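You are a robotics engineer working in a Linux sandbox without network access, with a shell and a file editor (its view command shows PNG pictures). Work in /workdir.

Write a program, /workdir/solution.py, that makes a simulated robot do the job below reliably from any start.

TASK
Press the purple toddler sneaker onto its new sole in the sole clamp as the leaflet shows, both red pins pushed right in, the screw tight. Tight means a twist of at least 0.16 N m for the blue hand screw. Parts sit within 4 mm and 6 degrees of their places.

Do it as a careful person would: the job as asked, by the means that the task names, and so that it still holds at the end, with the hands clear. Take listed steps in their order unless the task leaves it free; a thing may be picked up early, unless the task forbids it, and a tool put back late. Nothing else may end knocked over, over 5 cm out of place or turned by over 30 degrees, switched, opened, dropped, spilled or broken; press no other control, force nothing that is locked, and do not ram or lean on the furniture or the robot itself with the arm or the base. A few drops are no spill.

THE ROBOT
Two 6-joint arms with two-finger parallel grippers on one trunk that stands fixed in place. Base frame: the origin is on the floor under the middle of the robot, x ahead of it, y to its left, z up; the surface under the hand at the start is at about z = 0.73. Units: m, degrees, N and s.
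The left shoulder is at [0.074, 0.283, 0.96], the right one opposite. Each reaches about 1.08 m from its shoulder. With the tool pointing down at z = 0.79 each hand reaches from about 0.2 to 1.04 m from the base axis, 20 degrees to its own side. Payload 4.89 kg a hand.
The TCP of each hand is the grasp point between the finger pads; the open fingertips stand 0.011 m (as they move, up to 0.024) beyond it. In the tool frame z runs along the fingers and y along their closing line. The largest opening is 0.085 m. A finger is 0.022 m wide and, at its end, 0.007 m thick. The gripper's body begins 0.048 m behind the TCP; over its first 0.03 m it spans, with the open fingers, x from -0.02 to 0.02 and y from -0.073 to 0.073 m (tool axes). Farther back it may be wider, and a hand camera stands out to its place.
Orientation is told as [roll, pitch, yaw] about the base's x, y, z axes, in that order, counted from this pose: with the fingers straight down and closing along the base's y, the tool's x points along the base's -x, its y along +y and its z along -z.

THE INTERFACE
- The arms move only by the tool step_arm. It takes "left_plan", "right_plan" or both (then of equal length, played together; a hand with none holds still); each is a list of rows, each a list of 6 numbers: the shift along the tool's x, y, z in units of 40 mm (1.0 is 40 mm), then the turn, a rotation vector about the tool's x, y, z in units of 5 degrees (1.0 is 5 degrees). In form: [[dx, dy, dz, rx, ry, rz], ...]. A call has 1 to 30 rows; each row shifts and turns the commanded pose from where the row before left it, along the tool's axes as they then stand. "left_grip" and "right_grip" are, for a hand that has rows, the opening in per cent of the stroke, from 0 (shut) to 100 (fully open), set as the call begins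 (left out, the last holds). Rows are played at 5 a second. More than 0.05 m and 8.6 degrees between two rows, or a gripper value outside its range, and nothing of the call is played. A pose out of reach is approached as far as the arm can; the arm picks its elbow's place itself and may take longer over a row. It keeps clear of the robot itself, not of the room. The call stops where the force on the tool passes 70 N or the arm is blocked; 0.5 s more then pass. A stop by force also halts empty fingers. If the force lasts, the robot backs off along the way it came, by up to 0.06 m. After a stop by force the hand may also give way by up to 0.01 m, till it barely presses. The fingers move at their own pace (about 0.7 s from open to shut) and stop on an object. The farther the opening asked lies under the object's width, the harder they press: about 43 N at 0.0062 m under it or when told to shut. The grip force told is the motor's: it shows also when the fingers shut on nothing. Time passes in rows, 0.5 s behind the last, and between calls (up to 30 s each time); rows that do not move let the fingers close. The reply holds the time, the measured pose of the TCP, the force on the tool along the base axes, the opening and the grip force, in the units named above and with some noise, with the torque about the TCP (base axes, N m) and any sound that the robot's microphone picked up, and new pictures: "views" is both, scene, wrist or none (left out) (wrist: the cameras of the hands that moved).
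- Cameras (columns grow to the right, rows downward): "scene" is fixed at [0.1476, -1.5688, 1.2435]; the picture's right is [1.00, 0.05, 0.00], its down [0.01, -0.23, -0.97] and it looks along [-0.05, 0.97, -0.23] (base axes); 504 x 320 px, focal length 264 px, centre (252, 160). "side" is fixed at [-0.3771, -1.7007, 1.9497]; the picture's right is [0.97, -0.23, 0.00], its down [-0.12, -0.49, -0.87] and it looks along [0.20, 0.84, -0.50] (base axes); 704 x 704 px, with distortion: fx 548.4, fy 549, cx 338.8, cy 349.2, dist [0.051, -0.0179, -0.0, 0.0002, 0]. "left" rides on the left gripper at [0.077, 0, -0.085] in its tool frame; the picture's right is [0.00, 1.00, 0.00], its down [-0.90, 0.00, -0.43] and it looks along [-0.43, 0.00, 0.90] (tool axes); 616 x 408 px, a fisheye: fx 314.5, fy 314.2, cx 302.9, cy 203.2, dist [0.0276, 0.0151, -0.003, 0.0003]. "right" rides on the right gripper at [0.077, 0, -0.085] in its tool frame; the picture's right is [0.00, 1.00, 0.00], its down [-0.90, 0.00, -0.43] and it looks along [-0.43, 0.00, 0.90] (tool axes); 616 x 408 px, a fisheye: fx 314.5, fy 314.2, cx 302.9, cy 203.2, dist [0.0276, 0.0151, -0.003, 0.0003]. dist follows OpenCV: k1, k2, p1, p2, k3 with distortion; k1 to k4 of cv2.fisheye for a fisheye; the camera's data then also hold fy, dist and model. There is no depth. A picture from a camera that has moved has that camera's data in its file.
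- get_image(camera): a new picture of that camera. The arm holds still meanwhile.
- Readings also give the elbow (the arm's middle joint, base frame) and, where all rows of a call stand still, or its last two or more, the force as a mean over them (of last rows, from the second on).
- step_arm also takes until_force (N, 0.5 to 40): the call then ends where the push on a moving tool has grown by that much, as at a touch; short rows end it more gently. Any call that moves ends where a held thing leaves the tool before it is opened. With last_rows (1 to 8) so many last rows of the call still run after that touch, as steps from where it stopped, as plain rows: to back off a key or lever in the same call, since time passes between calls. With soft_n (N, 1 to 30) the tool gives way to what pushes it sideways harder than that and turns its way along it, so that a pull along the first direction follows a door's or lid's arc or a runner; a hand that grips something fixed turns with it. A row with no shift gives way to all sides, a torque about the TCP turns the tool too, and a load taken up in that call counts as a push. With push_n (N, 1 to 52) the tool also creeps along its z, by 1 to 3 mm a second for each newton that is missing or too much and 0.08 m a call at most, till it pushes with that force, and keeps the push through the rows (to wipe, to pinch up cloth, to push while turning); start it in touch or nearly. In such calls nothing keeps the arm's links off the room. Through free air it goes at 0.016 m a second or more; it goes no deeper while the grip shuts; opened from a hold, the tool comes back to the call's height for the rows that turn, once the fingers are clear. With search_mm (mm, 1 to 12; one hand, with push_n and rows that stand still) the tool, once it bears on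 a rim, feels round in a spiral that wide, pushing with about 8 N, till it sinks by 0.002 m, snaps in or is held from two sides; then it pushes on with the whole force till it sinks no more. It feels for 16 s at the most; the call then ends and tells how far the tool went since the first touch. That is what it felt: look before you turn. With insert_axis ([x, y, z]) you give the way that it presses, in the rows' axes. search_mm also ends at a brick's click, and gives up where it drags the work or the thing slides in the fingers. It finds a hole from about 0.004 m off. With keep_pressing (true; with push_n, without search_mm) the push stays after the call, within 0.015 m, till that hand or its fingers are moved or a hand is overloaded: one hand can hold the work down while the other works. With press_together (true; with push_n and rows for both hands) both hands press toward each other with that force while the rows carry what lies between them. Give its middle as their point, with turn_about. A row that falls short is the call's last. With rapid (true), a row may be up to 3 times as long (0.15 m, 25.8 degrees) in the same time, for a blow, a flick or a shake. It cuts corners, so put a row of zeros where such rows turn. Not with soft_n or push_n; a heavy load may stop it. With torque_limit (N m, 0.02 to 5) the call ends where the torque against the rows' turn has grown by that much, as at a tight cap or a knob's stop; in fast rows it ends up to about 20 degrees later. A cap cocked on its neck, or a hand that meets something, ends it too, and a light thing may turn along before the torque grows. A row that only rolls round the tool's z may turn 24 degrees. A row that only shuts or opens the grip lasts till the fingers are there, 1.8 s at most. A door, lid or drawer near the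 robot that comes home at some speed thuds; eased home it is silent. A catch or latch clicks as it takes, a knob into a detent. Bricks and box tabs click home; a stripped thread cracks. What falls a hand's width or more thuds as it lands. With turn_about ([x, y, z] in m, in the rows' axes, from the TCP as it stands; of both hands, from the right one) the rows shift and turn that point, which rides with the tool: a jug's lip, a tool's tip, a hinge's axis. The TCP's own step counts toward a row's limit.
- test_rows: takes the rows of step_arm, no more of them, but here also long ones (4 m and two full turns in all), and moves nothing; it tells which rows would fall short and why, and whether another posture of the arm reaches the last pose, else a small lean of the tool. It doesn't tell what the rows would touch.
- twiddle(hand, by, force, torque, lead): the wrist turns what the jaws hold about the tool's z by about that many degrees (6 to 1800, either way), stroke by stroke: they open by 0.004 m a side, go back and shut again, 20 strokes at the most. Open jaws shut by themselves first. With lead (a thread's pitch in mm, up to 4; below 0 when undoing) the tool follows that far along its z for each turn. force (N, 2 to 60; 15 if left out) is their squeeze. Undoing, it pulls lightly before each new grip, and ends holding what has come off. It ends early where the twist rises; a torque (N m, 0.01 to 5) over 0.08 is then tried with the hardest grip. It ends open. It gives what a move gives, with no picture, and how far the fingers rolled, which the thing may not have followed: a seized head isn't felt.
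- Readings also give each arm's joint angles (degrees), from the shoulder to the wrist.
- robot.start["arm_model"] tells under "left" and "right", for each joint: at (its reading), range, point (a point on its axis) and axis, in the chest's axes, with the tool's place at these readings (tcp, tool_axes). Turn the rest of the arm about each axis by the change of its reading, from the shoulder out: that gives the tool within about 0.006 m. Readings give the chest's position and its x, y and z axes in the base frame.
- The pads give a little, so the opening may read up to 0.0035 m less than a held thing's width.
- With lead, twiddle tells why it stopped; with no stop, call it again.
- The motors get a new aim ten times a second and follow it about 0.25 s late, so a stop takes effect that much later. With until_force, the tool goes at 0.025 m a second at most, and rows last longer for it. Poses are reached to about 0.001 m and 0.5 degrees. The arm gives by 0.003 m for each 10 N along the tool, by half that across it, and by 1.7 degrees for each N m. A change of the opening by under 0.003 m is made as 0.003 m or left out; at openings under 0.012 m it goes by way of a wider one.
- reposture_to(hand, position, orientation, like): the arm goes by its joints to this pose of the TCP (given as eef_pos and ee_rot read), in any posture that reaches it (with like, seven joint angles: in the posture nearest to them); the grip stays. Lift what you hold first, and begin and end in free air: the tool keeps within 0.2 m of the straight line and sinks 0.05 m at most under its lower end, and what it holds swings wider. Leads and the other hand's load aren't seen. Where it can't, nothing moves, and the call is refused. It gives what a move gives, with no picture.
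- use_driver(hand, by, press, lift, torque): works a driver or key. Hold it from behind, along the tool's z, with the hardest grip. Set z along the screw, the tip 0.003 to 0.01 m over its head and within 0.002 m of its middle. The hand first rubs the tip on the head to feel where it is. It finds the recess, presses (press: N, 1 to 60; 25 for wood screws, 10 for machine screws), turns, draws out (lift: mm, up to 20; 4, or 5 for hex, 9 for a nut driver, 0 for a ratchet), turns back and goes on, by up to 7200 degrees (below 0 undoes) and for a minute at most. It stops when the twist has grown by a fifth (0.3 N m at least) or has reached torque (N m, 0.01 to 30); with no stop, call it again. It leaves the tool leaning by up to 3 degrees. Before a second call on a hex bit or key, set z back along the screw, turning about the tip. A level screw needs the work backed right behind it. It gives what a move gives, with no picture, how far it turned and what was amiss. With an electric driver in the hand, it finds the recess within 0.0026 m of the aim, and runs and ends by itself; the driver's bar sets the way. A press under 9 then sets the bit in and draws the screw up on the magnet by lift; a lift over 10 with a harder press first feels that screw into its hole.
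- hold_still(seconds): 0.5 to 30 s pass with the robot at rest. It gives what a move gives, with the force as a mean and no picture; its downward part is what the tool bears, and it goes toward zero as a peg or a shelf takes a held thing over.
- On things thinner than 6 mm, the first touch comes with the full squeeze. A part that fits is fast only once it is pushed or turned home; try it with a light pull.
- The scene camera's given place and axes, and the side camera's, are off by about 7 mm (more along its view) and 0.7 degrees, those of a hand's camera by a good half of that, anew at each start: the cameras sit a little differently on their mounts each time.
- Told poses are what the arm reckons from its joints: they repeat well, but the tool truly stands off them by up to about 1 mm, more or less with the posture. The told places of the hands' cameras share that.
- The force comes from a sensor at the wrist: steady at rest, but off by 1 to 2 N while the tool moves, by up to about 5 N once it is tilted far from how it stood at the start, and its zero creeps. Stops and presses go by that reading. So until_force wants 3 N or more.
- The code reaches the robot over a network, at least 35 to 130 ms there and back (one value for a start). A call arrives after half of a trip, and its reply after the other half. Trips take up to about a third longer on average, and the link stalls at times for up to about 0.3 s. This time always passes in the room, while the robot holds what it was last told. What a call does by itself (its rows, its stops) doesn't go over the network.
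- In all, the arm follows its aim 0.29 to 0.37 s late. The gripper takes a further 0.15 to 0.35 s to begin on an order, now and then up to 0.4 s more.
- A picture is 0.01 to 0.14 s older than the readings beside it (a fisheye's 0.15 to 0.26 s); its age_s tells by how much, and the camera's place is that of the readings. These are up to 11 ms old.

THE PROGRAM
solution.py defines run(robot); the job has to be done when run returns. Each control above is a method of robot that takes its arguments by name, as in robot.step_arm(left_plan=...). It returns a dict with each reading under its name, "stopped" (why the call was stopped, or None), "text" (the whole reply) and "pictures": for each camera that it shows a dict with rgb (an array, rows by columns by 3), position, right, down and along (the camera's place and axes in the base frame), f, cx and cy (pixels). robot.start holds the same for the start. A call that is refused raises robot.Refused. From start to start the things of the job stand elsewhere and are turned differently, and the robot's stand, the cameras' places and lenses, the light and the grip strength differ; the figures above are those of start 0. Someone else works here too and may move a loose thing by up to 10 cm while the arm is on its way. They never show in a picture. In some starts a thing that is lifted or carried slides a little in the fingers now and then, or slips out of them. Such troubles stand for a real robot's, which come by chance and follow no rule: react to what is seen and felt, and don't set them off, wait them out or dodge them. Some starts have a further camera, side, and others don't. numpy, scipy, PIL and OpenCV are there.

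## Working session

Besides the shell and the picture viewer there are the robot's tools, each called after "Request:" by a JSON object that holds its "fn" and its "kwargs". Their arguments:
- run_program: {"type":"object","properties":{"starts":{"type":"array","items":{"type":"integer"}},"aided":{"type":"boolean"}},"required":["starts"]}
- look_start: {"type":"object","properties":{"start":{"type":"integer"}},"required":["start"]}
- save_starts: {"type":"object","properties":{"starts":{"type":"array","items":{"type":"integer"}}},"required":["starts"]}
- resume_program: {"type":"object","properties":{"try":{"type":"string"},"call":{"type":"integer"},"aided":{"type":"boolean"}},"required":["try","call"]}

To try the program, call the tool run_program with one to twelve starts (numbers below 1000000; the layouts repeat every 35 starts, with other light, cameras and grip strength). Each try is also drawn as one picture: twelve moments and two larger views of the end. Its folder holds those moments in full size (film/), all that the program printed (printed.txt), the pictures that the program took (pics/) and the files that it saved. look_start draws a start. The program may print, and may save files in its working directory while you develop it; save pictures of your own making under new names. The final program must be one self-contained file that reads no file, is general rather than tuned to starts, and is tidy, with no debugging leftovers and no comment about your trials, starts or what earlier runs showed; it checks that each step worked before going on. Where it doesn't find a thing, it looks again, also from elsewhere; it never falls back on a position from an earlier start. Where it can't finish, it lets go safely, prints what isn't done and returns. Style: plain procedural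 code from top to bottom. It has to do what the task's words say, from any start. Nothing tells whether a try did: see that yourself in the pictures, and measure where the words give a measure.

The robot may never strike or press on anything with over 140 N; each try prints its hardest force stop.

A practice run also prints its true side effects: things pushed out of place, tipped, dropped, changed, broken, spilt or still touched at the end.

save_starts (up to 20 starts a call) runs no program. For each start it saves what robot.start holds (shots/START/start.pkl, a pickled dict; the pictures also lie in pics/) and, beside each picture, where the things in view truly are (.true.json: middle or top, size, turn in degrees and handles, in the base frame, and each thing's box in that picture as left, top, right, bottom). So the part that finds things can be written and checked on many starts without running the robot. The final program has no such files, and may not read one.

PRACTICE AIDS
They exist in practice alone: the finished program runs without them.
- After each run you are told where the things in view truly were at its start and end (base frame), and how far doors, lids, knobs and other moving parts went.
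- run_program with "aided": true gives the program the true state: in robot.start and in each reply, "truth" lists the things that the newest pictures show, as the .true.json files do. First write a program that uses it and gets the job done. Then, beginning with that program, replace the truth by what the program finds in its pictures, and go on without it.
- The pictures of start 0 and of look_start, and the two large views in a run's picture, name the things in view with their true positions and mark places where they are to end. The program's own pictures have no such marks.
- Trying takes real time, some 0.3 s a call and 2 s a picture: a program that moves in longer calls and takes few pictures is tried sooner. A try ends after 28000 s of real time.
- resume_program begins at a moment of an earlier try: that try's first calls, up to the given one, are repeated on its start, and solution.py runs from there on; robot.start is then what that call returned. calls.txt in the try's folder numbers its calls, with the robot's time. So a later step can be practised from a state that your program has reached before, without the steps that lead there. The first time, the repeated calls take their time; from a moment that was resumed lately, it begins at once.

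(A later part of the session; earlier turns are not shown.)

```bash
cd /workdir && cat src/70_job.py; cat dev/tools.py dev/m.py dev/drop.py dev/pin.py
```

```text
# ---------------------------------------------------------------- the job

# Where each part goes, in the clamp's frame (x to the toe, y away from the robot), and from where it comes in.
PIN_PLACES = [shift(x, -18.2, 135) @ turn(z=90) @ turn(x=flip) for x in (-120.5, 120.5) for flip in (0, 180)]
PLACES = {"pad": ([shift(z=16)], (0, 0, 42)),
          "sole": ([shift(z=26)], (0, 0, 32)),
          "sneaker": ([shift(z=37.3)], (0, 0, 22)),
          "block": ([shift(-41, 0, 79) @ turn(z=yaw) @ turn(x=flip) @ shift(z=-35)
                     for yaw in (0, 180) for flip in (0, 180)], (0, 0, 62)),
          "beam": ([shift(z=124.5)], (0, 0, 38)),
          "first pin": (PIN_PLACES, (0, -58, 0)),
          "second pin": (PIN_PLACES, (0, -58, 0)),
          "screw": ([shift(-41, 0, 196) @ turn(z=yaw) for yaw in range(0, 360, 30)], (0, 0, 35))}
SCREW_HOME = 180.5  # the height of the handle once the screw is down
PITCH = 4.0
TWIST = 0.26  # N m


def goals_of(name):
    goals = [world["clamp"] @ place for place in PLACES[name][0]]
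    return [goal for goal in goals if not is_twin(name, goal)]


def nearest_goal(name):
    return min(goals_of(name), key=lambda goal: sum(apart(middle(name, goal), middle(name, world[name]))))


def in_place(name):
    """Whether a part sits in the clamp; a pin may still stand out of its hole, and the screw may be loose."""
    if name not in world:
        return False
    off = inverse(middle(name, nearest_goal(name))) @ middle(name, world[name])
    if kind_of(name) == "pin":
        return abs(off[0, 3]) < 30 and length(off[1:3, 3]) < 3 and length(rotvec(off)) < 5
    if name == "screw":
        return length(off[:2, 3]) < 3 and -20 < off[2, 3] < 4 and off[2, 2] > 0.99
    return length(off[:2, 3]) < 3 and abs(off[2, 3]) < 3.5 and length(rotvec(off)) < 4.5


def push_home(name):
    """Pushes a pin that still stands out with the shut fingers."""
    goal, inward = nearest_goal(name), world["clamp"][:3, 1]
    hand = HANDS[int(goal[1, 3] < world["clamp"][1, 3])]
    for _ in range(4):
        gap = (goal[:3, 3] - world[name][:3, 3]) @ inward
        if gap < 1.2:
            return
        end = pointing_down(*goal[:3, 3] - 18 * inward, 0, 30) @ shift(11, 0, -finger_reach(0))
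        start = nudged(end, -(gap + 15) * inward)
        park(other_hand(hand))
        travel(hand, start, 0)
        watch(other_hand(hand), some_points(name, goal))
        slide(hand, end, 2, until_force=38)
        slide(hand, nudged(end, 15 * inward), 0.8, until_force=20)
        note("  pushed", gap, tool_now(hand)[:3, 3] - end[:3, 3], force(hand))
        world[name] = nudged(goal, (tool_now(hand)[:3, 3] - end[:3, 3]) @ inward * inward)
        slide(hand, start, 5)
        inspect(name, goal)
    raise Setback("the %s does not go right in" % name)


def twist(hand):
    return state["reply"][hand + "_ft_torque"][2]


def over_handle(hand, height, lean=0.5):
    """The tool pose across the ends of the screw's handle that leaves the wrist the longest turn."""
    yaw = np.degrees(np.arctan2(world["screw"][1, 0], world["screw"][0, 0]))
    poses = [pointing_down(*world["screw"][:3, 3] + (0, 0, height), yaw + flip, lean) for flip in (0, 180)]
    options = [(SIDE[hand] * joints[5], pose) for pose in poses for joints in [joints_for(hand, pose, bend=6)] if joints is not None]
    if not options:
        raise Setback("the screw is out of reach")
    return best_of(options)[1]


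def stroke(hand):
    """Grips the handle and turns it on; gives whether the screw has become tight."""
    play(hand, [], rest=2)
    zero, start = twist(hand), state["aim"][hand]
    play(hand, [], 40, rest=6)
    if opening(hand) < 50:
        raise Setback("the fingers missed the screw's handle")
    if play(hand, [start @ shift(z=PITCH * angle / 360) @ turn(z=angle) for angle in range(5, 146, 5)], torque_limit=0.14):
        for _ in range(7):
            if twist(hand) - zero < TWIST:
                play(hand, [state["aim"][hand] @ turn(z=3)], rest=1)
                note("    step", twist(hand) - zero)
    tight, angle = twist(hand) - zero >= TWIST, rotvec(inverse(start) @ tool_now(hand))[2]
    note("  stroke", angle, twist(hand) - zero, force(hand))
    play(hand, [], 72, rest=5)
    left = world["screw"][2, 3] - world["clamp"][2, 3] - SCREW_HOME
    world["screw"] = nudged(world["screw"], (0, 0, -min(left, PITCH * angle / 360)), (0, 0, -angle))
    return tight


def tighten():
    """Turns the screw down, stroke by stroke, till it is tight, and sees that it has gone all the way."""
    hand = HANDS[int(world["screw"][1, 3] < 0)]
    park(other_hand(hand))
    grip = over_handle(hand, -4)
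    travel(hand, nudged(grip, (0, 0, 50), (0, -10, 0)), 72)
    move(hand, grip, 5)
    watch(other_hand(hand), some_points("screw", world["screw"]))
    for _ in range(24):
        tight = stroke(hand)
        if tight:
            break
        fly(hand, swing(hand, joints_now(hand), joints_for(hand, over_handle(hand, -4), bend=6), 20))
    move(hand, nudged(state["aim"][hand], (0, 0, 55), (0, -10, 0)), 6)
    inspect("screw", world["screw"])
    if not tight or world["screw"][2, 3] - world["clamp"][2, 3] > SCREW_HOME + 3:
        raise Setback("the screw is not tight")


def fasten(name):
    if name == "screw":
        tighten()
    elif kind_of(name) == "pin":
        push_home(name)


def recover():
    """Gets both hands empty and clear of the things after a setback. The load may hang anyhow by then."""
    if load:
        hand, name = load["hand"], load["name"]
        play(hand, [], rest=4)
        if holding(hand) and not in_place(name) and apart(world[name], load["origin"])[0] > 10:
            try:
                park(other_hand(hand))
                slide(hand, raised(hand, tool_now(hand), 100), 8, until_force=15)
                lay_down(free_spots(name) + [load["origin"]], 130)
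            except Setback:
                if load and holding(hand):
                    lower(nudged(tool_now(hand), (0, 0, state["bench"] + 30 - tool_now(hand)[2, 3])))
    if load:
        let_go()
    for hand in HANDS:
        if room(hand, joints_now(hand), opening(hand), obstacles()) < 3:
            slide(hand, nudged(state["aim"][hand] @ shift(z=-25), (0, 0, 20)), 4, until_force=15)


def in_the_way(name):
    """Whether a part lies over the clamp's cradle."""
    return (abs(apply(inverse(world["clamp"]), some_points(name, world[name]))[:, :2]) < (100, 45)).all(1).any()


def put_in(name, doubt=False):
    """Puts a part in its place, on the one before it.

    If no grip takes it there at once, it is first laid on a free spot, turned over or pushed clear.
    """
    way, before = world["clamp"][:3, :3] @ PLACES[name][1], list(itertools.takewhile(name.__ne__, PLACES))[-1:]
    state["tried"] = []
    for _ in range(12):
        try:
            if doubt or name not in world:
                recover()
                find(name)
            doubt, ready = True, all(map(in_place, before))
            if in_place(name):
                return fasten(name)
            if not ready and not in_the_way(name):
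                put_in(before[0], doubt)
                continue
            takes = takes_of(name, world[name])
            direct = ready and best_transfer(name, world[name], takes, goals_of(name), way)
            plan = direct or best_detour(name, takes, goals_of(name), way) or best_handover(name, takes) or best_removal(name, takes)
            if not plan:
                shove(name)
                continue
            note("plan", name, bool(direct), "meeting" in plan, plan["cost"], plan["gap"], (world[name] @ plan["take"])[:3, 2], (plan["goal"] @ plan["grip"])[:3, 2])
            state["tried"].append(world[name] @ plan["take"])
            pick(name, plan)
            if "meeting" in plan:
                hand_over(plan["meeting"], plan["second"])
            if direct:
                insert(plan["goal"], way)
                doubt = not in_place(name)
            else:
                lay_down([plan["goal"]] + free_spots(name))
        except Setback as setback:
            print("Setback:", setback)
    raise Failure("the %s could not be put in its place" % name)


def run(robot):
    state.update({"robot": robot, "reply": robot.start, "bench": 730.0, "mount": {hand: np.eye(4) for hand in HANDS},
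                  "arm": {hand: measure_arm(robot.start, hand) for hand in HANDS}, "chance": np.random.default_rng(0)})
    state["aim"] = {hand: tool_now(hand) for hand in HANDS}
    try:
        learn_the_bench()
        for name in PLACES:
            snap(name)
            put_in(name)
        print("Done: the sneaker is pressed onto its sole, both pins are in and the screw is tight.")
    except (Setback, Failure) as setback:
        print("Not done:", setback)
    try:
        recover()
        for hand in HANDS:
            park(hand)
    except Setback as setback:
        print("The hands are not clear:", setback)
import pickle, time
T0=time.time()
np.set_printoptions(precision=2, suppress=True, linewidth=200)
LOG=[]; NOTES=[]; CALLS=[0]
def diff(a,b):
    d=inverse(a)@b; return np.r_[d[:3,3],rotvec(d)]
def note(*a):
    f=lambda x: '%.2f'%x if isinstance(x,(float,np.floating)) else str(np.array(x)) if isinstance(x,tuple) else str(x)
    NOTES.append('[c%d v%d] '%(CALLS[0],len(LOG)-1)+' '.join(f(x) for x in a)+(' wall %d cpu %d'%(time.time()-T0,time.process_time()) if a[0] in('SNAP','PRINT') else ''))
_look=look
def look(hand):
    v=_look(hand)
    LOG.append(({k:(x if k!='rgb' else cv2.imencode('.png',x)[1]) for k,x in v.items() if k!='smooth'},dict(world),dict(load),state['reply'].get('truth')))
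    return v
class Counted:
    def __init__(s,r): s.r=r; s.start=r.start; s.Refused=r.Refused
    def __getattr__(s,k):
        def f(**a):
            out=getattr(s.r,k)(**a); CALLS[0]+=1
            t=[l for l in out['text'].split('\n') if any(w in l.lower() for w in('sound','short','reach','heard'))]
            if t: note('TEXT',' / '.join(t)[:300])
            return out
        return f
SNAP={}
def snap(label):
    SNAP[CALLS[0]]=pickle.dumps(({k:v for k,v in state.items() if k not in('robot','reply')},world)); note('SNAP',label)
def restore(robot,folder,call):
    s,w=pickle.loads(pickle.load(open(folder+'/snap.pkl','rb'))[call]); state.update(s,robot=robot,reply=robot.start); world.update(w); CALLS[0]=call; state['aim']={h:tool_now(h) for h in HANDS}
def finish():
    pickle.dump((LOG,{k:state.get(k) for k in('mount','bench','hue')}),open('log.pkl','wb')); pickle.dump(SNAP,open('snap.pkl','wb'))
    open('notes.txt','w').write('\n'.join(NOTES)+'\n')
KIND={'shaped foam pad':'pad','small white sole':'sole','purple toddler sneaker':'sneaker','wooden pressing block':'block','cross beam':'beam','red lock pin':'pin','blue hand screw':'screw'}
def tru(name):
    return [(np.array(t['centre'])*1000,t.get('yaw'),t.get('tilt')) for t in state['reply'].get('truth') or [] if KIND.get(t['name'])==kind_of(name)]
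_run=run; _print=print; SETBACKS=[]
def print(*a):
    note('PRINT',*a)
    SETBACKS.append((CALLS[0],{k:v for k,v in state['reply'].items() if k not in('pictures','truth')},dict(world),dict(load),dict(state['aim'])))
    if not a[0].startswith('Setback'): _print(*a)
def run(robot):
    try: _run(Counted(robot))
    except Exception as e:
        import traceback; note(traceback.format_exc()); _print('CRASH',e)
    finish(); pickle.dump(SETBACKS,open('setbacks.pkl','wb'))
# lets each part fall once, somewhere on its way
_fly=fly; _insert=insert; ARMED=[]; DROPPED=set()
def insert(goal,way):
    if load['name'] not in DROPPED: DROPPED.add(load['name']); ARMED.append(1)
    return _insert(goal,way)
def fly(hand,poses):
    if ARMED and load.get('hand')==hand:
        ARMED.clear(); r=np.random.default_rng(int(abs(poses[0][0,3])*1000)); k=min(int(r.random()**0.7*len(poses)),len(poses)-2)+1
        _fly(hand,poses[:k]); note('DROP',load['name'],k,len(poses),world[load['name']][:3,3])
        play(hand,poses[k:k+2],load['width']+6,rest=2); play(hand,[],rest=3)
        raise Setback('emulated drop')
    _fly(hand,poses)
# leaves the pins short
def push_in(end, inward):
    hand = load["hand"]
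    if not slide(hand, nudged(end, -43 * inward), 1.5, until_force=6):
        slide(hand, nudged(end, -(18 if load['name']=='first pin' else 3) * inward), 2.5, until_force=38)
```

```bash
cd /workdir && cat src/20_camera.py src/30_fit.py
```

```text
# ---------------------------------------------------------------- the hand cameras

def make_view(hand, picture):
    """A picture with where its camera and the hands stood."""
    told = shift(*1000 * np.array(picture["position"]))
    told[:3, :3] = Rotation.from_matrix(np.array([picture[k] for k in ("right", "down", "along")]).T).as_matrix()
    return {"hand": hand, "told": told, "tools": {one: (tool_now(one), opening(one)) for one in HANDS}, "rgb": picture["rgb"],
            "smooth": cv2.GaussianBlur(picture["rgb"].astype(np.float32), (0, 0), 0.7),
            "focal": np.array([picture["f"], picture.get("fy", picture["f"])]),
            "centre": np.array([picture["cx"], picture["cy"]]), "dist": np.array(picture["dist"])[:4]}


def camera(view):
    return view["told"] @ state["mount"][view["hand"]]


def lens_scale(view, angle):
    return np.polyval([*view["dist"][::-1], 1.0], angle * angle)


def project(view, points):
    """Pixels at which points of the base frame appear."""
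    local = apply(inverse(camera(view)), points)
    radius = np.hypot(local[..., 0], local[..., 1]) + 1e-9
    angle = np.arctan2(radius, local[..., 2])
    return view["centre"] + view["focal"] * local[..., :2] * (angle * lens_scale(view, angle) / radius)[..., None]


def rays(view, pixels):
    """Directions, in the camera's axes, in which pixels look."""
    flat = (pixels - view["centre"]) / view["focal"]
    angle = radius = length(flat)
    for _ in range(8):
        angle = radius / lens_scale(view, angle)
    return np.concatenate([unit(flat) * np.sin(angle)[..., None], np.cos(angle)[..., None]], axis=-1)


def sample(image, pixels):
    """The image at a two-dimensional array of pixels."""
    return cv2.remap(image, pixels.astype(np.float32), None, cv2.INTER_LINEAR, borderMode=cv2.BORDER_REPLICATE)


def match_features(views):
    """Pairs of rays that seem to meet: the indices of the two views and a direction in each."""
    finder, matcher = cv2.SIFT_create(nfeatures=1500, contrastThreshold=0.01), cv2.BFMatcher()
    found, pairs = [], []
    for view in views:
        free = cv2.erode(free_pixels(view), np.ones((15, 15), np.uint8))
        points, looks = finder.detectAndCompute(cv2.cvtColor(view["rgb"], cv2.COLOR_RGB2GRAY), free)
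        found.append((rays(view, np.array([point.pt for point in points]).reshape(-1, 2) - 0.25), looks))
    for i, j in itertools.combinations(range(len(views)), 2):
        if min(len(found[i][0]), len(found[j][0])) > 1:
            pairs += [(i, j, found[i][0][best.queryIdx], found[j][0][best.trainIdx])
                      for best, other in matcher.knnMatch(found[i][1], found[j][1], k=2)
                      if best.distance < 0.75 * other.distance]
    return [np.array(column) for column in zip(*pairs)]


def cross_rays(cameras, pairs):
    """By how many pixels each pair of rays misses, and where they come nearest."""
    first, second = cameras[pairs[0]], cameras[pairs[1]]
    a, b = np.einsum("nij,nj->ni", first[:, :3, :3], pairs[2]), np.einsum("nij,nj->ni", second[:, :3, :3], pairs[3])
    base, normal = second[:, :3, 3] - first[:, :3, 3], np.cross(a, b)
    miss = 300 * (normal * base).sum(1) / (np.hypot(length(np.cross(base, a)), length(np.cross(base, b))) + 1e-9)
    depth = (np.cross(base, b) * normal).sum(1) / ((normal * normal).sum(1) + 1e-12)
    return miss, first[:, :3, 3] + a * depth[:, None]


def mounted(errors, views):
    for hand, error in zip(HANDS, errors.reshape(2, 6)):
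        state["mount"][hand] = shift(*error[:3]) @ turn(*error[3:] / 5)
    return np.array([camera(view) for view in views])


def calibrate(views):
    """Finds how the cameras sit on their mounts, and the height of the bench, from what several views share."""
    pairs, errors = match_features(views), np.zeros(12)
    for limit in (20, 6, 1.5):
        miss, points = cross_rays(mounted(errors, views), pairs)
        good = (abs(miss) < limit) & (abs(points[:, 2] - state["bench"] - 100) < 170)
        if good.sum() < 100:
            raise Setback("the cameras could not be calibrated")
        kept = [column[good] for column in pairs]
        errors = least_squares(lambda e: np.r_[cross_rays(mounted(e, views), kept)[0], e / 20], errors,
                               loss="cauchy", f_scale=limit / 4).x
    heights = cross_rays(mounted(errors, views), kept)[1][:, 2]
    for band in (12, 5, 2.5, 1.5, 1.5):
        state["bench"] = float(np.median(heights[abs(heights - state["bench"]) < band]))


# ---------------------------------------------------------------- fitting shapes to pictures

def kind_of(name):
    return name.split()[-1]


def shape_of(name):
    return SHAPES[kind_of(name)]


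def middle(name, pose):
    return pose @ shift(*shape_of(name)["cloud"].mean(0))


def some_points(name, pose):
    cloud = shape_of(name)["cloud"]
    return apply(pose, cloud[::len(cloud) // 40])


def creases(shape):
    return (shape["sides"][:, 0] * shape["sides"][:, 1]).sum(1) < 0.6


def finger_reach(width):
    """How far the fingertips stand beyond the TCP."""
    return np.sqrt(57.0 ** 2 - (width / 2 - 5) ** 2) - 32.6


def hand_boxes(width):
    """Boxes, as low and high corners in the tool's frame, that hold the hand at this opening."""
    tip, half = finger_reach(width), width / 2
    finger = np.array([[(-11, half, tip - 38), (11, half + 7.5, tip)],
                       [(-11, half, tip - 45), (11, half + 14, tip - 6)],
                       [(-19, half, -70), (19, half + 32, tip - 38)]])
    body = np.array([[(-20, -66, -100), (20, 66, -48)], [(-32, -42, -100), (32, 42, -62)],
                     [(-57, -20, -130), (0, 20, -82)], [(64, -15, -118), (101, 15, -79)], [(0, -10, -130), (80, 10, -100)]])
    return np.concatenate([finger, np.sort(finger * [1, -1, 1], axis=1), body])


def behind_hands(view, points):
    """Which of these points a hand hides from the camera."""
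    hidden = np.zeros(len(points), bool)
    for hand, (tool, width) in view["tools"].items():
        eye = apply(inverse(tool), camera(view)[:3, 3])
        boxes = hand_boxes(width)[:8 if hand == view["hand"] else None] + [[-1.5] * 3, [1.5] * 3]
        ends = (boxes - eye)[:, :, None] / (apply(inverse(tool), points) - eye + 1e-9)
        enter, leave = ends.min(1).max(-1), ends.max(1).min(-1)
        hidden |= ((enter < leave) & (enter < 1) & (leave > 0)).any(0)
    return hidden


def free_pixels(view):
    """One where the picture shows the room; zero on the hand and along the picture's rim."""
    if "free" not in view:
        rows, columns = view["rgb"].shape[:2]
        pixels = np.stack(np.meshgrid(np.arange(2, columns, 4), np.arange(2, rows, 4)), -1)
        hidden = behind_hands(view, apply(camera(view), 500 * rays(view, pixels.reshape(-1, 2))))
        view["free"] = np.pad(cv2.resize(np.uint8(~hidden).reshape(pixels.shape[:2]), (columns - 2, rows - 2)), 1)
    return view["free"]


def in_sight(view, points, scene):
    """Which points lie in the picture, hidden neither by the hand nor by a thing of the scene."""
    pixels, eye = project(view, points), camera(view)[:3, 3]
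    seen = ((pixels > 3) & (pixels < np.array(view["rgb"].shape[1::-1]) - 4)).all(1) & ~behind_hands(view, points)
    sights = (points - eye - 1.5 * unit(points - eye)).astype(np.float32)
    for name, pose in scene.items():
        corners = apply(pose, shape_of(name)["triangles"]) - eye
        middle = (corners.min((0, 1)) + corners.max((0, 1))) / 2
        near = np.flatnonzero(seen & (length(np.cross(unit(sights), middle)) < length(corners - middle).max()))
        if len(near):
            walls = np.cross(np.roll(corners, -1, 1), np.roll(corners, -2, 1))
            walls /= (walls[:, 0] * corners[:, 0]).sum(1)[:, None, None] + 1e-9
            a, b, c = walls.transpose(1, 0, 2).astype(np.float32) @ sights[near].T
            seen[near] = ~((a > 0) & (b > 0) & (c > 0) & (a + b + c > 1)).any(0)
    return seen


def visible_edges(view, name, pose, most=300):
    """Points of the thing's outline and creases that the view shows, and the way each edge runs."""
    shape = shape_of(name)
    sight = unit(apply(inverse(pose), camera(view)[:3, 3]) - shape["edge"])
    facing = np.einsum("nij,nj->ni", shape["sides"], sight) > 0
    across = length(np.cross(sight, shape["along"]))
    chosen = np.flatnonzero(facing.any(1) & (creases(shape) | ~facing.all(1)) & (across > np.arange(len(across)) * 0.618 % 1))
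    chosen = chosen[np.unique(np.linspace(0, len(chosen) - 1, min(most, len(chosen))).astype(int))]
    lifted = apply(pose, shape["edge"][chosen] + 0.3 * unit(shape["sides"][chosen].sum(1)))
    chosen = chosen[in_sight(view, lifted, {**world, name: pose})]
    return apply(pose, shape["edge"][chosen]), shape["along"][chosen] @ pose[:3, :3].T


def contrast(change, colour):
    """The size of a change of colour; a change of hue counts more than one of brightness, as a shadow makes."""
    brightness = (change * unit(colour)).sum(-1)
    return np.sqrt(np.maximum(12 * (change * change).sum(-1) - 11 * brightness * brightness, 0))


def edges_near(view, points, along, span):
    """Looks across each edge point for the four best edges: the way across, and their offsets and weights."""
    pixels = project(view, points)
    tangent = unit(project(view, points + 0.1 * along) - pixels)
    normal, offsets = tangent[:, ::-1] * [1, -1], np.arange(-span - 2, span + 3)
    line = pixels[:, None] + offsets[:, None] * normal[:, None]
    before, on, after = (sample(view["smooth"], line + step * tangent[:, None]) for step in (-1.5, 0, 1.5))
    colour = (before + on + after) / 3
    across, lengthwise = contrast(np.gradient(colour, axis=1), colour), contrast((after - before) / 3, colour)
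    strength = across / (length(cv2.blur(colour, (7, 1))) + 40)
    weight = np.maximum(0, strength - 0.01) / (strength + 0.03) * across ** 2 / (across ** 2 + 2 * lengthwise ** 2 + 1e-6)
    left, peak, right = across[:, 1:-3], across[:, 2:-2], across[:, 3:-1]
    weight = weight[:, 2:-2] * ((peak > left) & (peak >= right))
    place = offsets[2:-2] + np.clip((right - left) / (2 * abs(2 * peak - left - right) + 1e-6), -0.5, 0.5)
    best = np.argsort(-weight, axis=1)[:, :4]
    return normal, np.take_along_axis(place, best, 1), np.take_along_axis(weight, best, 1)


def edge_equations(name, pose, views, frame, spread):
    """How each edge point moves across its edge with each freedom of the pose, and the edges found near it."""
    parts = []
    for view in views:
        points, along = visible_edges(view, name, pose, max(200, 700 // len(views)))
        if len(points) > 4:
            axes = frame[:3, :3].T[:, None]
            moves = np.concatenate([axes + 0 * points, np.radians(np.cross(axes, points - frame[:3, 3]))])
            flow = (project(view, points + 0.01 * moves) - project(view, points)) * 100 * spread[:, None, None]
            normal, place, weight = edges_near(view, points, along, int(np.clip(1.5 * length(flow).max(0).mean() + 3, 4, 45)))
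            parts.append(((flow * normal).sum(-1).T, place, weight))
    return [np.concatenate(column) for column in zip(*parts)]


def rough_step(slope, place, weight):
    """Tries many changes of the pose, ever nearer to the best ones."""
    chance, offsets = np.random.default_rng(0), np.arange(-60, 60.1, 0.5)
    best, size = np.zeros((1, 6)), length(slope).mean()
    for scatter in (0.9, 0.35, 0.15, 0.06):
        blur = max(0.8, 0.3 * scatter * size)
        table = (weight[..., None] / (1 + ((place[..., None] - offsets) / blur) ** 2)).max(1)
        tries = np.concatenate([best, np.resize(best, (500, 6)) + scatter * chance.standard_normal((500, 6))])
        columns = np.clip(2 * tries @ slope.T + 120.5, 0, len(offsets) - 1).astype(int)
        best = tries[np.argsort(-table[np.arange(len(table)), columns].sum(1))[:25]]
    return best[0]


def fit(name, pose, views, spread, frame=None):
    """Moves a thing till its edges lie on those of the pictures; gives its pose and how well they agree.

    spread tells how far it may be off along and about the frame's axes, by default the base's, in its middle.
    """
    if frame is None:
        frame = shift(*middle(name, pose)[:3, 3])
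    spread, gone, agreement = np.array(spread, float), np.zeros(6), 0.0
    for share in (1.0, 0.3, 0.1):
        equations = edge_equations(name, pose, views, frame, share * spread)
        if not equations:
            return pose, 0.0
        slope, place, weight = equations
        step = rough_step(slope, place, weight) if share > 0.2 else np.zeros(6)
        for blur in np.linspace(2.0, 1.0, 10):
            pull = weight / (1 + ((place - (slope @ step)[:, None]) / (1.5 * blur)) ** 2) ** 2
            nearest = np.take_along_axis(place, pull.argmax(1)[:, None], 1)[:, 0]
            weighted = slope.T * pull.max(1)
            step = np.linalg.solve(weighted @ slope + 6 * share ** 2 * np.eye(6), weighted @ nearest - 6 * share * gone)
        gone += share * step
        change = share * step * spread
        pose = frame @ shift(*change[:3]) @ turn(*change[3:]) @ inverse(frame) @ pose
        agreement = pull.max(1).sum() / (len(pull) + 10)
    return pose, agreement
```

```bash
cd /workdir && cat src/40_search.py; cat dev/env.py dev/lf.py dev/tplan.py dev/tfind.py dev/finds.py
```

```text
# ---------------------------------------------------------------- finding things

# Limits of (pinkness, yellowness), both counted from the colour of the bench.
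COLOURS = {"red": ((0.25, -0.38), (2, 0.2)), "purple": ((0.15, -2), (1, -0.33)), "blue": ((-0.4, -2), (0.12, -0.44)),
           "yellow": ((-1, 0.3), (0, 2)), "tan": ((0.04, -0.1), (0.14, 0.15)), "wood": ((-0.07, 0.045), (0.05, 0.4)),
           "grey": ((-0.12, -0.45), (0.12, -0.11)), "pale": ((-0.08, -0.16), (0.05, 0.15)), "warm": ((-0.1, -0.1), (0.1, 0.5))}
# The ways in which a thing can rest on the bench, the usual one first.
RESTS = {"pin": [shift(z=9), shift(z=14) @ turn(x=90), shift(z=18) @ turn(y=-90)],
         "screw": [shift(z=8.8) @ turn(y=-97), shift(z=66), shift(z=7) @ turn(y=180)],
         "block": [shift(), shift(0, 35, 13.5) @ turn(x=90), shift(-35, 0, 26) @ turn(y=90)]}
# The steps by which the long parts roll over when they fall.
ROLLS = {"pad": 180, "sole": 180, "sneaker": 60, "beam": 90}
CELL = 2.0
ON_BENCH = (4, 4, 0, 0, 0, 6)


def rests_of(name):
    return RESTS.get(kind_of(name), [shift()])


def hues(view):
    red, green, blue = np.moveaxis(np.log(cv2.GaussianBlur(view["smooth"], (0, 0), 1.0) + 8), 2, 0)
    return np.dstack([red - green - 0.55 * (green - blue), green - blue])


def bench_hue(views):
    """The commonest warm colour in these views."""
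    found = np.concatenate([hues(view)[::4, ::4][view["smooth"][::4, ::4, 0] > 50] for view in views])
    return np.median(found[found[:, 1] > 0.12], axis=0)


def painted(view, colour):
    """Where the view shows this colour."""
    if colour not in view:
        view[colour] = cv2.inRange(hues(view) - state["hue"][view["hand"]], *COLOURS[colour])
    return view[colour]


def colour_share(name, pose, views, tint=None):
    """How much of the thing would be in sight, and how much of that has its colours, or this tint."""
    shape = shape_of(name)
    every = len(shape["skin"]) // 400 + 1
    points, colours = apply(pose, shape["skin"][::every]), shape["colour"][::every]
    normals, sums = shape["normal"][::every] @ pose[:3, :3].T, np.zeros(2)
    for view in views:
        facing = np.maximum(0, (unit(camera(view)[:3, 3] - points) * normals).sum(1))
        weight = facing * in_sight(view, points, {**world, name: pose}) / facing.sum()
        right = sum(sample(painted(view, tint or colour), project(view, points)[None])[0] / 255 * (colours == colour)
                    for colour in set(colours))
        sums += weight.sum(), weight @ right
    return sums[0], sums[1] / (sums[0] + 0.05)


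def good_views(name, pose, views, count):
    """The views that show most of the thing, from nearby."""
    points = some_points(name, pose)
    others = {other: place for other, place in world.items() if other != name}
    worth = [in_sight(view, points, others).mean() ** 2 / length(camera(view)[:3, 3] - points.mean(0)) for view in views]
    return [views[i] for i in np.argsort(worth)[::-1][:count] if worth[i] > 0]


def bench_map(views, points, reading):
    """The mean of what the views read at a grid of points; near views count more."""
    votes, voters = 0.0, 0.3
    for view in views:
        pixels = project(view, points)
        weight = cv2.erode(sample(free_pixels(view), pixels), None) * (350 / length(points - camera(view)[:3, 3]))
        votes, voters = votes + weight[..., None] * reading(view, pixels), voters + weight[..., None]
    return np.float32(votes / voters)


def doubled(x, y):
    """A direction at twice its angle, so that opposite ones are the same."""
    return np.stack([x * x - y * y, 2 * x * y], -1)


def edge_directions(view, pixels):
    flat = sample(cv2.GaussianBlur(view["smooth"], (0, 0), 1.0), pixels)
    hue = unit(flat)
    changes = [3.5 * change - 2.5 * hue * (change * hue).sum(-1, keepdims=True) for change in np.gradient(flat, axis=(0, 1))]
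    across = doubled(*changes).sum(-2) / (length(flat)[..., None] + 40) ** 2
    return -across / (length(across)[..., None] + 0.0016)


def patch_filter(points, size):
    """A filter that answers to a patch shaped like these points from above."""
    inside = np.zeros((2 * size + 1, 2 * size + 1), np.uint8)
    inside[tuple(np.round(points[:, :2] / CELL + size).astype(int).T)] = 1
    inside = cv2.morphologyEx(inside, cv2.MORPH_CLOSE, np.ones((5, 5), np.uint8))
    around = cv2.dilate(inside, cv2.getStructuringElement(cv2.MORPH_ELLIPSE, (11, 11))) - inside
    return (inside / inside.sum() - around / around.sum())[..., None]


def outline_filter(points, along, size):
    """A filter that answers to edges through these points."""
    directions, out = doubled(along[:, 0], along[:, 1]), np.zeros((2 * size + 1, 2 * size + 1, 2))
    np.add.at(out, tuple(np.round(points[:, :2] / CELL + size).astype(int).T), directions - 0.7 * directions.mean(0))
    return 2.5 * out / len(points)


def likely_poses(name, rest, views, area, count):
    """The places in the area where colours and outline fit the thing best."""
    shape = shape_of(name)
    grid = np.stack(np.meshgrid(*(np.arange(*span, CELL) for span in area[:2]), [state["bench"]], indexing="ij"), -1)[:, :, 0]
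    skin, edge, along = apply(rest, shape["skin"]), apply(rest, shape["edge"]), shape["along"] @ rest[:3, :3].T
    level = creases(shape) & (abs(along[:, 2]) < 0.3)
    top = max(set(edge[level, 2].round()), key=lambda z: (abs(edge[level, 2] - z) < 1.5).sum() * (1.3 if z > 5 else 1))
    rim = level & (abs(edge[:, 2] - top) < 3)
    upper = shape["normal"] @ rest[2, :3] > -0.5
    patches = {colour: skin[upper & (shape["colour"] == colour)] for colour in set(shape["colour"][upper])}
    maps = [np.mean([bench_map(views, grid + [0, 0, height], lambda view, pixels: sample(painted(view, colour), pixels)[..., None] / 255)
                     for height in set(np.minimum(np.percentile(points[:, 2], [30, 60]), top).round())], axis=0)
            for colour, points in patches.items()]
    maps = cv2.split(np.dstack(maps + [bench_map(views, grid + [0, 0, top], edge_directions)]))
    size, yaws, scores = int(length(skin[:, :2]).max() / CELL) + 8, np.arange(*area[2], 5), []
    for yaw in yaws:
        spin = turn(z=yaw)
        filters = [patch_filter(apply(spin, points), size) for points in patches.values()]
        filters = cv2.split(np.dstack(filters + [outline_filter(apply(spin, edge[rim]), apply(spin, along[rim]), size)]))
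        scores.append(sum(cv2.filter2D(one, -1, other, borderType=cv2.BORDER_REPLICATE) for one, other in zip(maps, filters)))
    poses, scores = [], np.array(scores)
    for _ in range(count):
        k, i, j = np.unravel_index(scores.argmax(), scores.shape)
        if scores[k, i, j] > 0.2:
            poses.append(shift(*grid[i, j]) @ turn(z=yaws[k]) @ rest)
        scores[np.arange(k - 8, k + 9) % len(yaws), max(i - 15, 0):i + 16, max(j - 15, 0):j + 16] = 0
    return poses


def score_of(name, pose, views, agreement):
    """How convincing a fit is: less so where the thing would be mostly hidden or sunk into the bench.

    The block is often no yellower than the bench, so any warm colour counts for it.
    """
    seen, share = colour_share(name, pose, views)
    share = max(share, 0.2, 0.65 * colour_share(name, pose, views, "warm")[1] if name == "block" else 0)
    sunk = state["bench"] - apply(pose, shape_of(name)["cloud"])[:, 2].min()
    return agreement * share * min(1, seen / (0.25 * len(views) + 0.01)) * np.clip(1.5 - sunk / 8, 0, 1)


def judged(name, pose, views, spread):
    """Fits a thing in the views that show it best; gives how convincing that is, and its pose."""
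    views = good_views(name, pose, views, 5)
    pose, agreement = fit(name, pose, views, spread)
    return score_of(name, pose, views, agreement), pose


def around(point, radius):
    return (point[0] - radius, point[0] + radius), (point[1] - radius, point[1] + radius), (0, 360)


def is_twin(name, pose):
    """Whether the other pin's head lies there."""
    return any(other != name and kind_of(other) == kind_of(name) and apart(pose @ shift(-9), place @ shift(-9))[0] < 14
               for other, place in world.items())


def search(name, views, area):
    """Looks for a thing on the bench, within these spans of x, y and yaw; gives how convincing it is, and its pose."""
    best = 0.0, None
    for rest in rests_of(name):
        for guess in likely_poses(name, rest, views, around(best[1][:, 3], 90) if best[0] > 0.27 else area, 5):
            score, pose = judged(name, guess, views, ON_BENCH)
            if score > best[0] and not is_twin(name, pose):
                best = score, pose
    return best


def rolls(name):
    return [turn(x=angle) for angle in range(0, 360, ROLLS.get(name, 360))]


def tumbles(name, *heights):
    """The usual rests of a part rolled about its length, at these heights over the bench."""
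    spins = [rest @ roll for rest in rests_of(name) for roll in rolls(name)]
    return [shift(z=height - apply(spin, shape_of(name)["cloud"])[:, 2].min()) @ spin for spin in spins for height in heights]


def search_thoroughly(name, views, area):
    """Like search, for a part that may have fallen: it may lie any side up, lean on something or be in the clamp."""
    flat, pose = search(name, views, area)
    guesses = goals_of(name) + ([pose] if flat else [])
    guesses += [guess for rest in tumbles(name, 2, 20, 38) for guess in likely_poses(name, rest, views, area, 2)]
    chance, centre, options = np.random.default_rng(0), middle(name, shift()), []
    extent = shape_of(name)["cloud"].var(0)
    looseness = np.minimum(1.3, 32 / np.sqrt(extent.sum() - extent))
    for jolt in (22, 18, 12, 6, 0):
        options += [judged(name, guess, views, np.array([6, 6, 8, 12, 12, 10]) * (jolt + 8) / 30) for guess in guesses]
        options = sorted((option for option in options if not is_twin(name, option[1])), key=lambda option: -option[0])
        changes = [(guess, turn(*jolt * chance.normal(0, looseness))) for _, guess in options[:5] * 2 + options[:1] * 3]
        changes += [(guess, roll) for _, guess in options[:1 + (name != "sneaker")] for roll in rolls(name)[1:]]
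        guesses = [guess @ centre @ change @ inverse(centre) for guess, change in changes]
    return best_of([(flat, pose)] + [option for option in options if option[0] > flat + 0.05])


import glob, pickle, sys, time; sys.path.insert(0,"/workdir/dev")
for _f in sorted(glob.glob('/workdir/src/*.py')): exec(compile(open(_f).read(), _f, 'exec'))
from util import sheet
np.set_printoptions(precision=2, suppress=True, linewidth=170)
_s=pickle.load(open('/workdir/shots/0/start.pkl','rb'))
def reset():
    state.clear(); world.clear()
    state.update(reply=_s, arm={h: measure_arm(_s, h) for h in HANDS}, fingers={h: np.eye(4) for h in HANDS}, mount={h: np.eye(4) for h in HANDS}, bench=730.0, held={}, done=[], heading={}); state['tried']=[]; state['chance']=np.random.default_rng(0)
def load_survey(d):
    reset()
    log,tr=pickle.load(open(d+'/log.pkl','rb')); V=[]
    for h,T,w,p in log:
        v=make_view(h,p); v['tools']={h:(T,w)}; V.append(v)
    return V,list({(t['name'],tuple(t['centre'])):t for t in tr}.values())
SUR=sorted(glob.glob('/workdir/runs/006_*'),key=lambda d:int(d.split('start')[1]))
def load_q3():
    reset(); V=[]
    for i,p in enumerate(pickle.load(open('/workdir/dev/Q3.pkl','rb'))):
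        h='right' if i<38 else 'left'
        v=make_view(h,p); C=shift(77,0,-85); C[:3,:3]=np.array([[0,1,0],[-.9026,0,-.4305],[-.4305,0,.9026]]).T
        v['tools']={h:(v['told']@inverse(C),85)}; V.append(v)
    return V
LYING=shift(z=8.8)@turn(y=-97)
def true_pose(kind,c,yaw,z=730):
    T=shift(1000*c[0],1000*c[1],z)@turn(z=yaw)
    if kind=='pin': return T@turn(z=90)@shift(-14.5,0,9)
    if kind=='screw': return T@turn(z=90)@shift(-29.3)@LYING
    return T
W3={'clamp':true_pose('',(.86,-.02),-90),'stand':true_pose('',(.89,-.325),-90),'pad':true_pose('',(0.744,0.345),-176),'sole':true_pose('',(0.885,0.213),170),
 'sneaker':true_pose('',(0.767,-0.262),86),'block':true_pose('',(0.656,-0.277),-164),'beam':true_pose('',(0.701,-0.034),-137),
 'first pin':true_pose('pin',(0.662,0.188),-140),'second pin':true_pose('pin',(0.662,-0.205),45),'screw':true_pose('screw',(0.854,-0.412),-169)}
def crop(view,pts,size=460,gamma=0.6,dots=None,pad=12):
    """zoomed crop around 3D points with dots [(points,colour)]"""
    px=project(view,pts); lo=np.maximum(px.min(0)-pad,0); hi=np.minimum(px.max(0)+pad,[615,407])
    if (hi-lo).min()<20: return None
    s=size/(hi-lo).max(); M=np.array([[s,0,-lo[0]*s],[0,s,-lo[1]*s]])
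    im=cv2.warpAffine(view['rgb'][:,:,::-1],M,tuple(((hi-lo)*s).astype(int).tolist()),flags=cv2.INTER_CUBIC)
    im=(255*(im/255.)**gamma).astype(np.uint8)
    for P,c in dots or []:
        for p in ((project(view,P) if P.shape[1]==3 else P)-lo)*s: cv2.circle(im,(int(p[0]*16),int(p[1]*16)),12,c,-1,cv2.LINE_AA,4)
    return im
def best_views(V,name,n,part=None,pose=None):
    P=apply(world[name] if pose is None else pose,shape_of(name)['cloud'] if part is None else part); sc=[]
    for i,v in enumerate(V):
        s=in_sight(v,P[::5],{}); sc.append(s.mean()**2/length(camera(v)[:3,3]-P.mean(0)))
    return [i for i in np.argsort(sc)[::-1][:n] if sc[i]>0]
def show(V,name,n=8,size=620,part=None,pose=None):
    pose=world[name] if pose is None else pose
    P=apply(pose,shape_of(name)['cloud'] if part is None else part); ims=[]
    for i in best_views(V,name,n,part,pose):
        e,_=visible_edges(V[i],name,pose,1200)
        im=crop(V[i],P,size,dots=[(e,(0,255,0))],gamma=0.6)
        if im is not None: cv2.putText(im,str(i),(3,14),0,0.5,(0,0,255)); ims.append(im)
    return ims
def diff(a,b):
    d=inverse(a)@b; return np.r_[d[:3,3],rotvec(d)]
KIND={'shaped foam pad':'pad','small white sole':'sole','purple toddler sneaker':'sneaker','wooden pressing block':'block','cross beam':'beam','red lock pin':'pin','blue hand screw':'screw','press leaflet':'leaflet','small polishing brush':'brush'}
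def true_world(tr,start,z=730):
    sh={13:-50,1:50,5:50,24:50,21:100}.get(start%35,0)/1000
    W={'clamp':true_pose('',(.86,-.02+sh),-90,z),'stand':true_pose('',(.89,-.325+sh),-90,z)}
    for t in tr:
        k=KIND.get(t['name'])
        if k:
            P=true_pose(k,t['centre'],t['yaw'],z)
            if k=='screw' and t['tilt']<20: P=true_pose('',t['centre'],t['yaw']+90,z)@shift(z=66)
            W[k if k!='pin' else ('second pin' if 'first pin' in W else 'first pin')]=P
    return W
import os
def cal_survey(d):
    V,tr=load_survey(d); f=d+'/cal.pkl'
    if not os.path.exists(f):
        calibrate(V); pickle.dump((state['mount'],state['bench']),open(f,'wb'))
    state['mount'],state['bench']=pickle.load(open(f,'rb'))
    return V,true_world(tr,int(d.split('start')[1]),state['bench'])
def load_run(d):
    reset(); L,st=pickle.load(open(sorted(glob.glob('/workdir/runs/'+d+'*'))[0]+'/log.pkl','rb')); state.update(st); V=[]
    for v,w,h,t in L:
        v['rgb']=cv2.imdecode(v['rgb'],1); v['smooth']=cv2.GaussianBlur(v['rgb'].astype(np.float32),(0,0),0.7); v.update(world=w,held=h,truth=t); v['tools']=v.get('tools') or {v['hand']:(v['tool'],v['width'])}; V.append(v)
    return V
def overlay(v,W=None,names=None,gamma=0.7,label=''):
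    world.clear(); world.update(W or v['world']); im=(255*(v['rgb'][:,:,::-1]/255.)**gamma).astype(np.uint8).copy()
    for n in (names if names is not None else world):
        if n in world:
            for p in project(v,visible_edges(v,n,world[n],400)[0]): cv2.circle(im,(int(p[0]*16),int(p[1]*16)),8,(0,255,0),-1,cv2.LINE_AA,4)
    cv2.putText(im,label,(3,14),0,0.5,(0,0,255)); return im
def note(*a): pass
def pose_state(v):
    """puts the offline state at the moment of a logged view"""
    r={}
    for h,(T,w) in v['tools'].items():
        r[h+'_eef_pos']=T[:3,3]/1000; r[h+'_ee_rot']=Rotation.from_matrix((T@turn(y=-180))[:3,:3]).as_euler('xyz',degrees=True)
        r[h+'_gripper_width']=w/1000; r[h+'_joint angles']=np.insert(joints_for(h,T,0),2,0)
    state['reply']=r; state['aim']={h:v['tools'][h][0] for h in HANDS}
    world.clear(); world.update(v['world']); load.clear(); load.update(v['held'])
def plan_view(W,label='',s=0.55,extra=None):
    im=np.full((int(620*s),int(1050*s),3),255,np.uint8); col={'pad':(120,160,200),'sole':(0,200,230),'sneaker':(200,0,160),'block':(30,100,160),'beam':(90,90,90),'pin':(0,0,255),'screw':(255,60,0)}
    for n,P in W.items():
        for p in apply(P,shape_of(n)['cloud']): cv2.circle(im,(int((560-p[1])*s),int((1200-p[0])*s)),1,col.get(kind_of(n),(190,190,190) if p[2]<790 else (120,150,120)),-1)
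    for p in (extra if extra is not None else []): cv2.circle(im,(int((560-p[1])*s),int((1200-p[0])*s)),1,(0,160,0),-1)
    cv2.putText(im,label,(3,14),0,0.5,(0,0,255)); im[0]=0; im[:,0]=0; return im
exec(open('/workdir/dev/env.py').read())
def lf(key):
    f=glob.glob('/workdir/finds/*'+key+'*.pkl')[0]
    name,vs,t,last,st=pickle.load(open(f,'rb')); reset(); state.update(st); world.update(vs[0]['world'])
    for v in vs: v['rgb']=cv2.imdecode(v['rgb'],1); v['smooth']=cv2.GaussianBlur(v['rgb'].astype(np.float32),(0,0),0.7)
    if not os.path.exists(f+'.npy'): np.save(f+'.npy',search_thoroughly(name,vs,around(last,180))[1])
    world[name]=np.load(f+'.npy'); return name,vs
exec(open('/workdir/dev/env.py').read())
for f in sorted(glob.glob('/workdir/finds/*.pkl')):
    if sys.argv[2:] and not any(a in f for a in sys.argv[2:]): continue
    name,vs,t,last,st=pickle.load(open(f,'rb'))
    if max(x['tilt'] for x in t)<int(sys.argv[1]): continue
    reset(); state.update(st); world.update(vs[0]['world'])
    if not os.path.exists(f+'.npy'):
        for v in vs: v['rgb']=cv2.imdecode(v['rgb'],1); v['smooth']=cv2.GaussianBlur(v['rgb'].astype(np.float32),(0,0),0.7)
        s,P=search_thoroughly(name,vs,around(last,180)); np.save(f+'.npy',P); print('score',s)
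    world[name]=np.load(f+'.npy'); t0=time.time(); way=world["clamp"][:3, :3] @ PLACES[name][1]
    takes=takes_of(name,world[name]); kind='direct'; plan=best_transfer(name,world[name],takes,goals_of(name),way)
    if not plan: kind='detour'; plan=best_detour(name,takes,goals_of(name),way)
    t1=time.time()
    if not plan: kind='handover'; plan=best_handover(name,takes)
    if not plan: kind='removal'; plan=best_removal(name,takes)
    info=''
    if not plan:
        kind='drag'
        try: h,p,w=best_shove(name); info=(h,world[name][:3,3],p[:3,3],p[:3,2],w[:3,3]-p[:3,3])
        except Setback as e: kind='NONE'
    elif kind=='handover': info=[(p['hand'],round(p['cost'],1),p['grip'][:3,3].round(),(plan['meeting']@p['grip'])[:3,2:].T.round(1).tolist()) for p in (plan,plan['second'])]
    print(os.path.basename(f)[:-4],name,t[-1]['tilt'],len(takes),kind,'%.0f+%.0fs'%(t1-t0,time.time()-t1),str(info).replace('array','').replace('np.float64',''),flush=True)
exec(open('/workdir/dev/env.py').read())
ims=[]
for f in sorted(glob.glob('/workdir/finds/*.pkl')):
    if sys.argv[2:] and not any(a in f for a in sys.argv[2:]): continue
    name,vs,t,last,st=pickle.load(open(f,'rb'))
    if max(x['tilt'] for x in t)<int(sys.argv[1]): continue
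    reset(); state.update(st); world.update(vs[0]['world'])
    for v in vs: v['rgb']=cv2.imdecode(v['rgb'],1); v['smooth']=cv2.GaussianBlur(v['rgb'].astype(np.float32),(0,0),0.7)
    t0=time.time(); score,pose=search_thoroughly(name,vs,around(last,180))
    if pose is None: print(f,'none'); continue
    C=shape_of(name)['cloud']; c=apply(pose,(C.min(0)+C.max(0))/2); x=min(t,key=lambda x:length(1000*np.array(x['centre'])-c))
    print(os.path.basename(f)[:-4],name,'%.2f'%score,'col %.2f'%colour_share(name,pose,vs)[1],(c-1000*np.array(x['centre'])).round(),'tilt',round(np.degrees(np.arccos(np.clip(pose[2,2],-1,1)))),x['tilt'],'%.0fs'%(time.time()-t0),flush=True)
    v=good_views(name,pose,vs,1)[0]; im=crop(v,apply(pose,C),300,dots=[(visible_edges(v,name,pose,500)[0],(0,255,0))],pad=25,gamma=0.8)
    if im is not None: cv2.putText(im,os.path.basename(f)[:-4],(3,14),0,0.5,(0,0,255)); ims.append(im)
sheet(ims,'/workdir/v/a.png',1820)
# collects every first find() after a setback into a compact data set
exec(open('/workdir/dev/env.py').read())
import re
os.makedirs('/workdir/finds',exist_ok=True)
for d in sorted(glob.glob('/workdir/runs/0*')):
    run=os.path.basename(d)
    if run[:3]<sys.argv[1] or not os.path.exists(d+'/notes.txt'): continue
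    L=open(d+'/notes.txt').read().split('\n'); V=None; seen=[]
    for a,b in zip(L,L[1:]):
        m=re.match(r'\[c\d+ v(\d+)\] find ((?:first |second )?\w+) ([\d.]+)',b)
        if not m: continue
        k=int(re.match(r'\[c\d+ v(\d+)\]',a).group(1))+1; name=m.group(2)
        V=V or load_run(run); vs=V[k:min(k+3,int(m.group(1))+1)]
        t=list({tuple(t['centre']):t for v in vs for t in v['truth'] or [] if KIND.get(t['name'])==kind_of(name)}.values())
        key=(name,[tuple(np.round(x['centre'],2)) for x in t])
        if not t or key in seen: continue
        seen.append(key)
        T=vs[0]['tools'][vs[0]['hand']][0]; last=T[:3,3]+T[:3,2]*(state['bench']-T[2,3])/T[2,2]
        out=[{**{q:x for q,x in v.items() if q!='smooth'},'rgb':cv2.imencode('.png',v['rgb'])[1]} for v in vs]
        pickle.dump((name,out,t,last,{q:state[q] for q in('mount','bench','hue')}),open('/workdir/finds/%s_%03d.pkl'%(run,k),'wb'))
        print(run,k,name,m.group(3),[(x['centre'],x['tilt']) for x in t])
```

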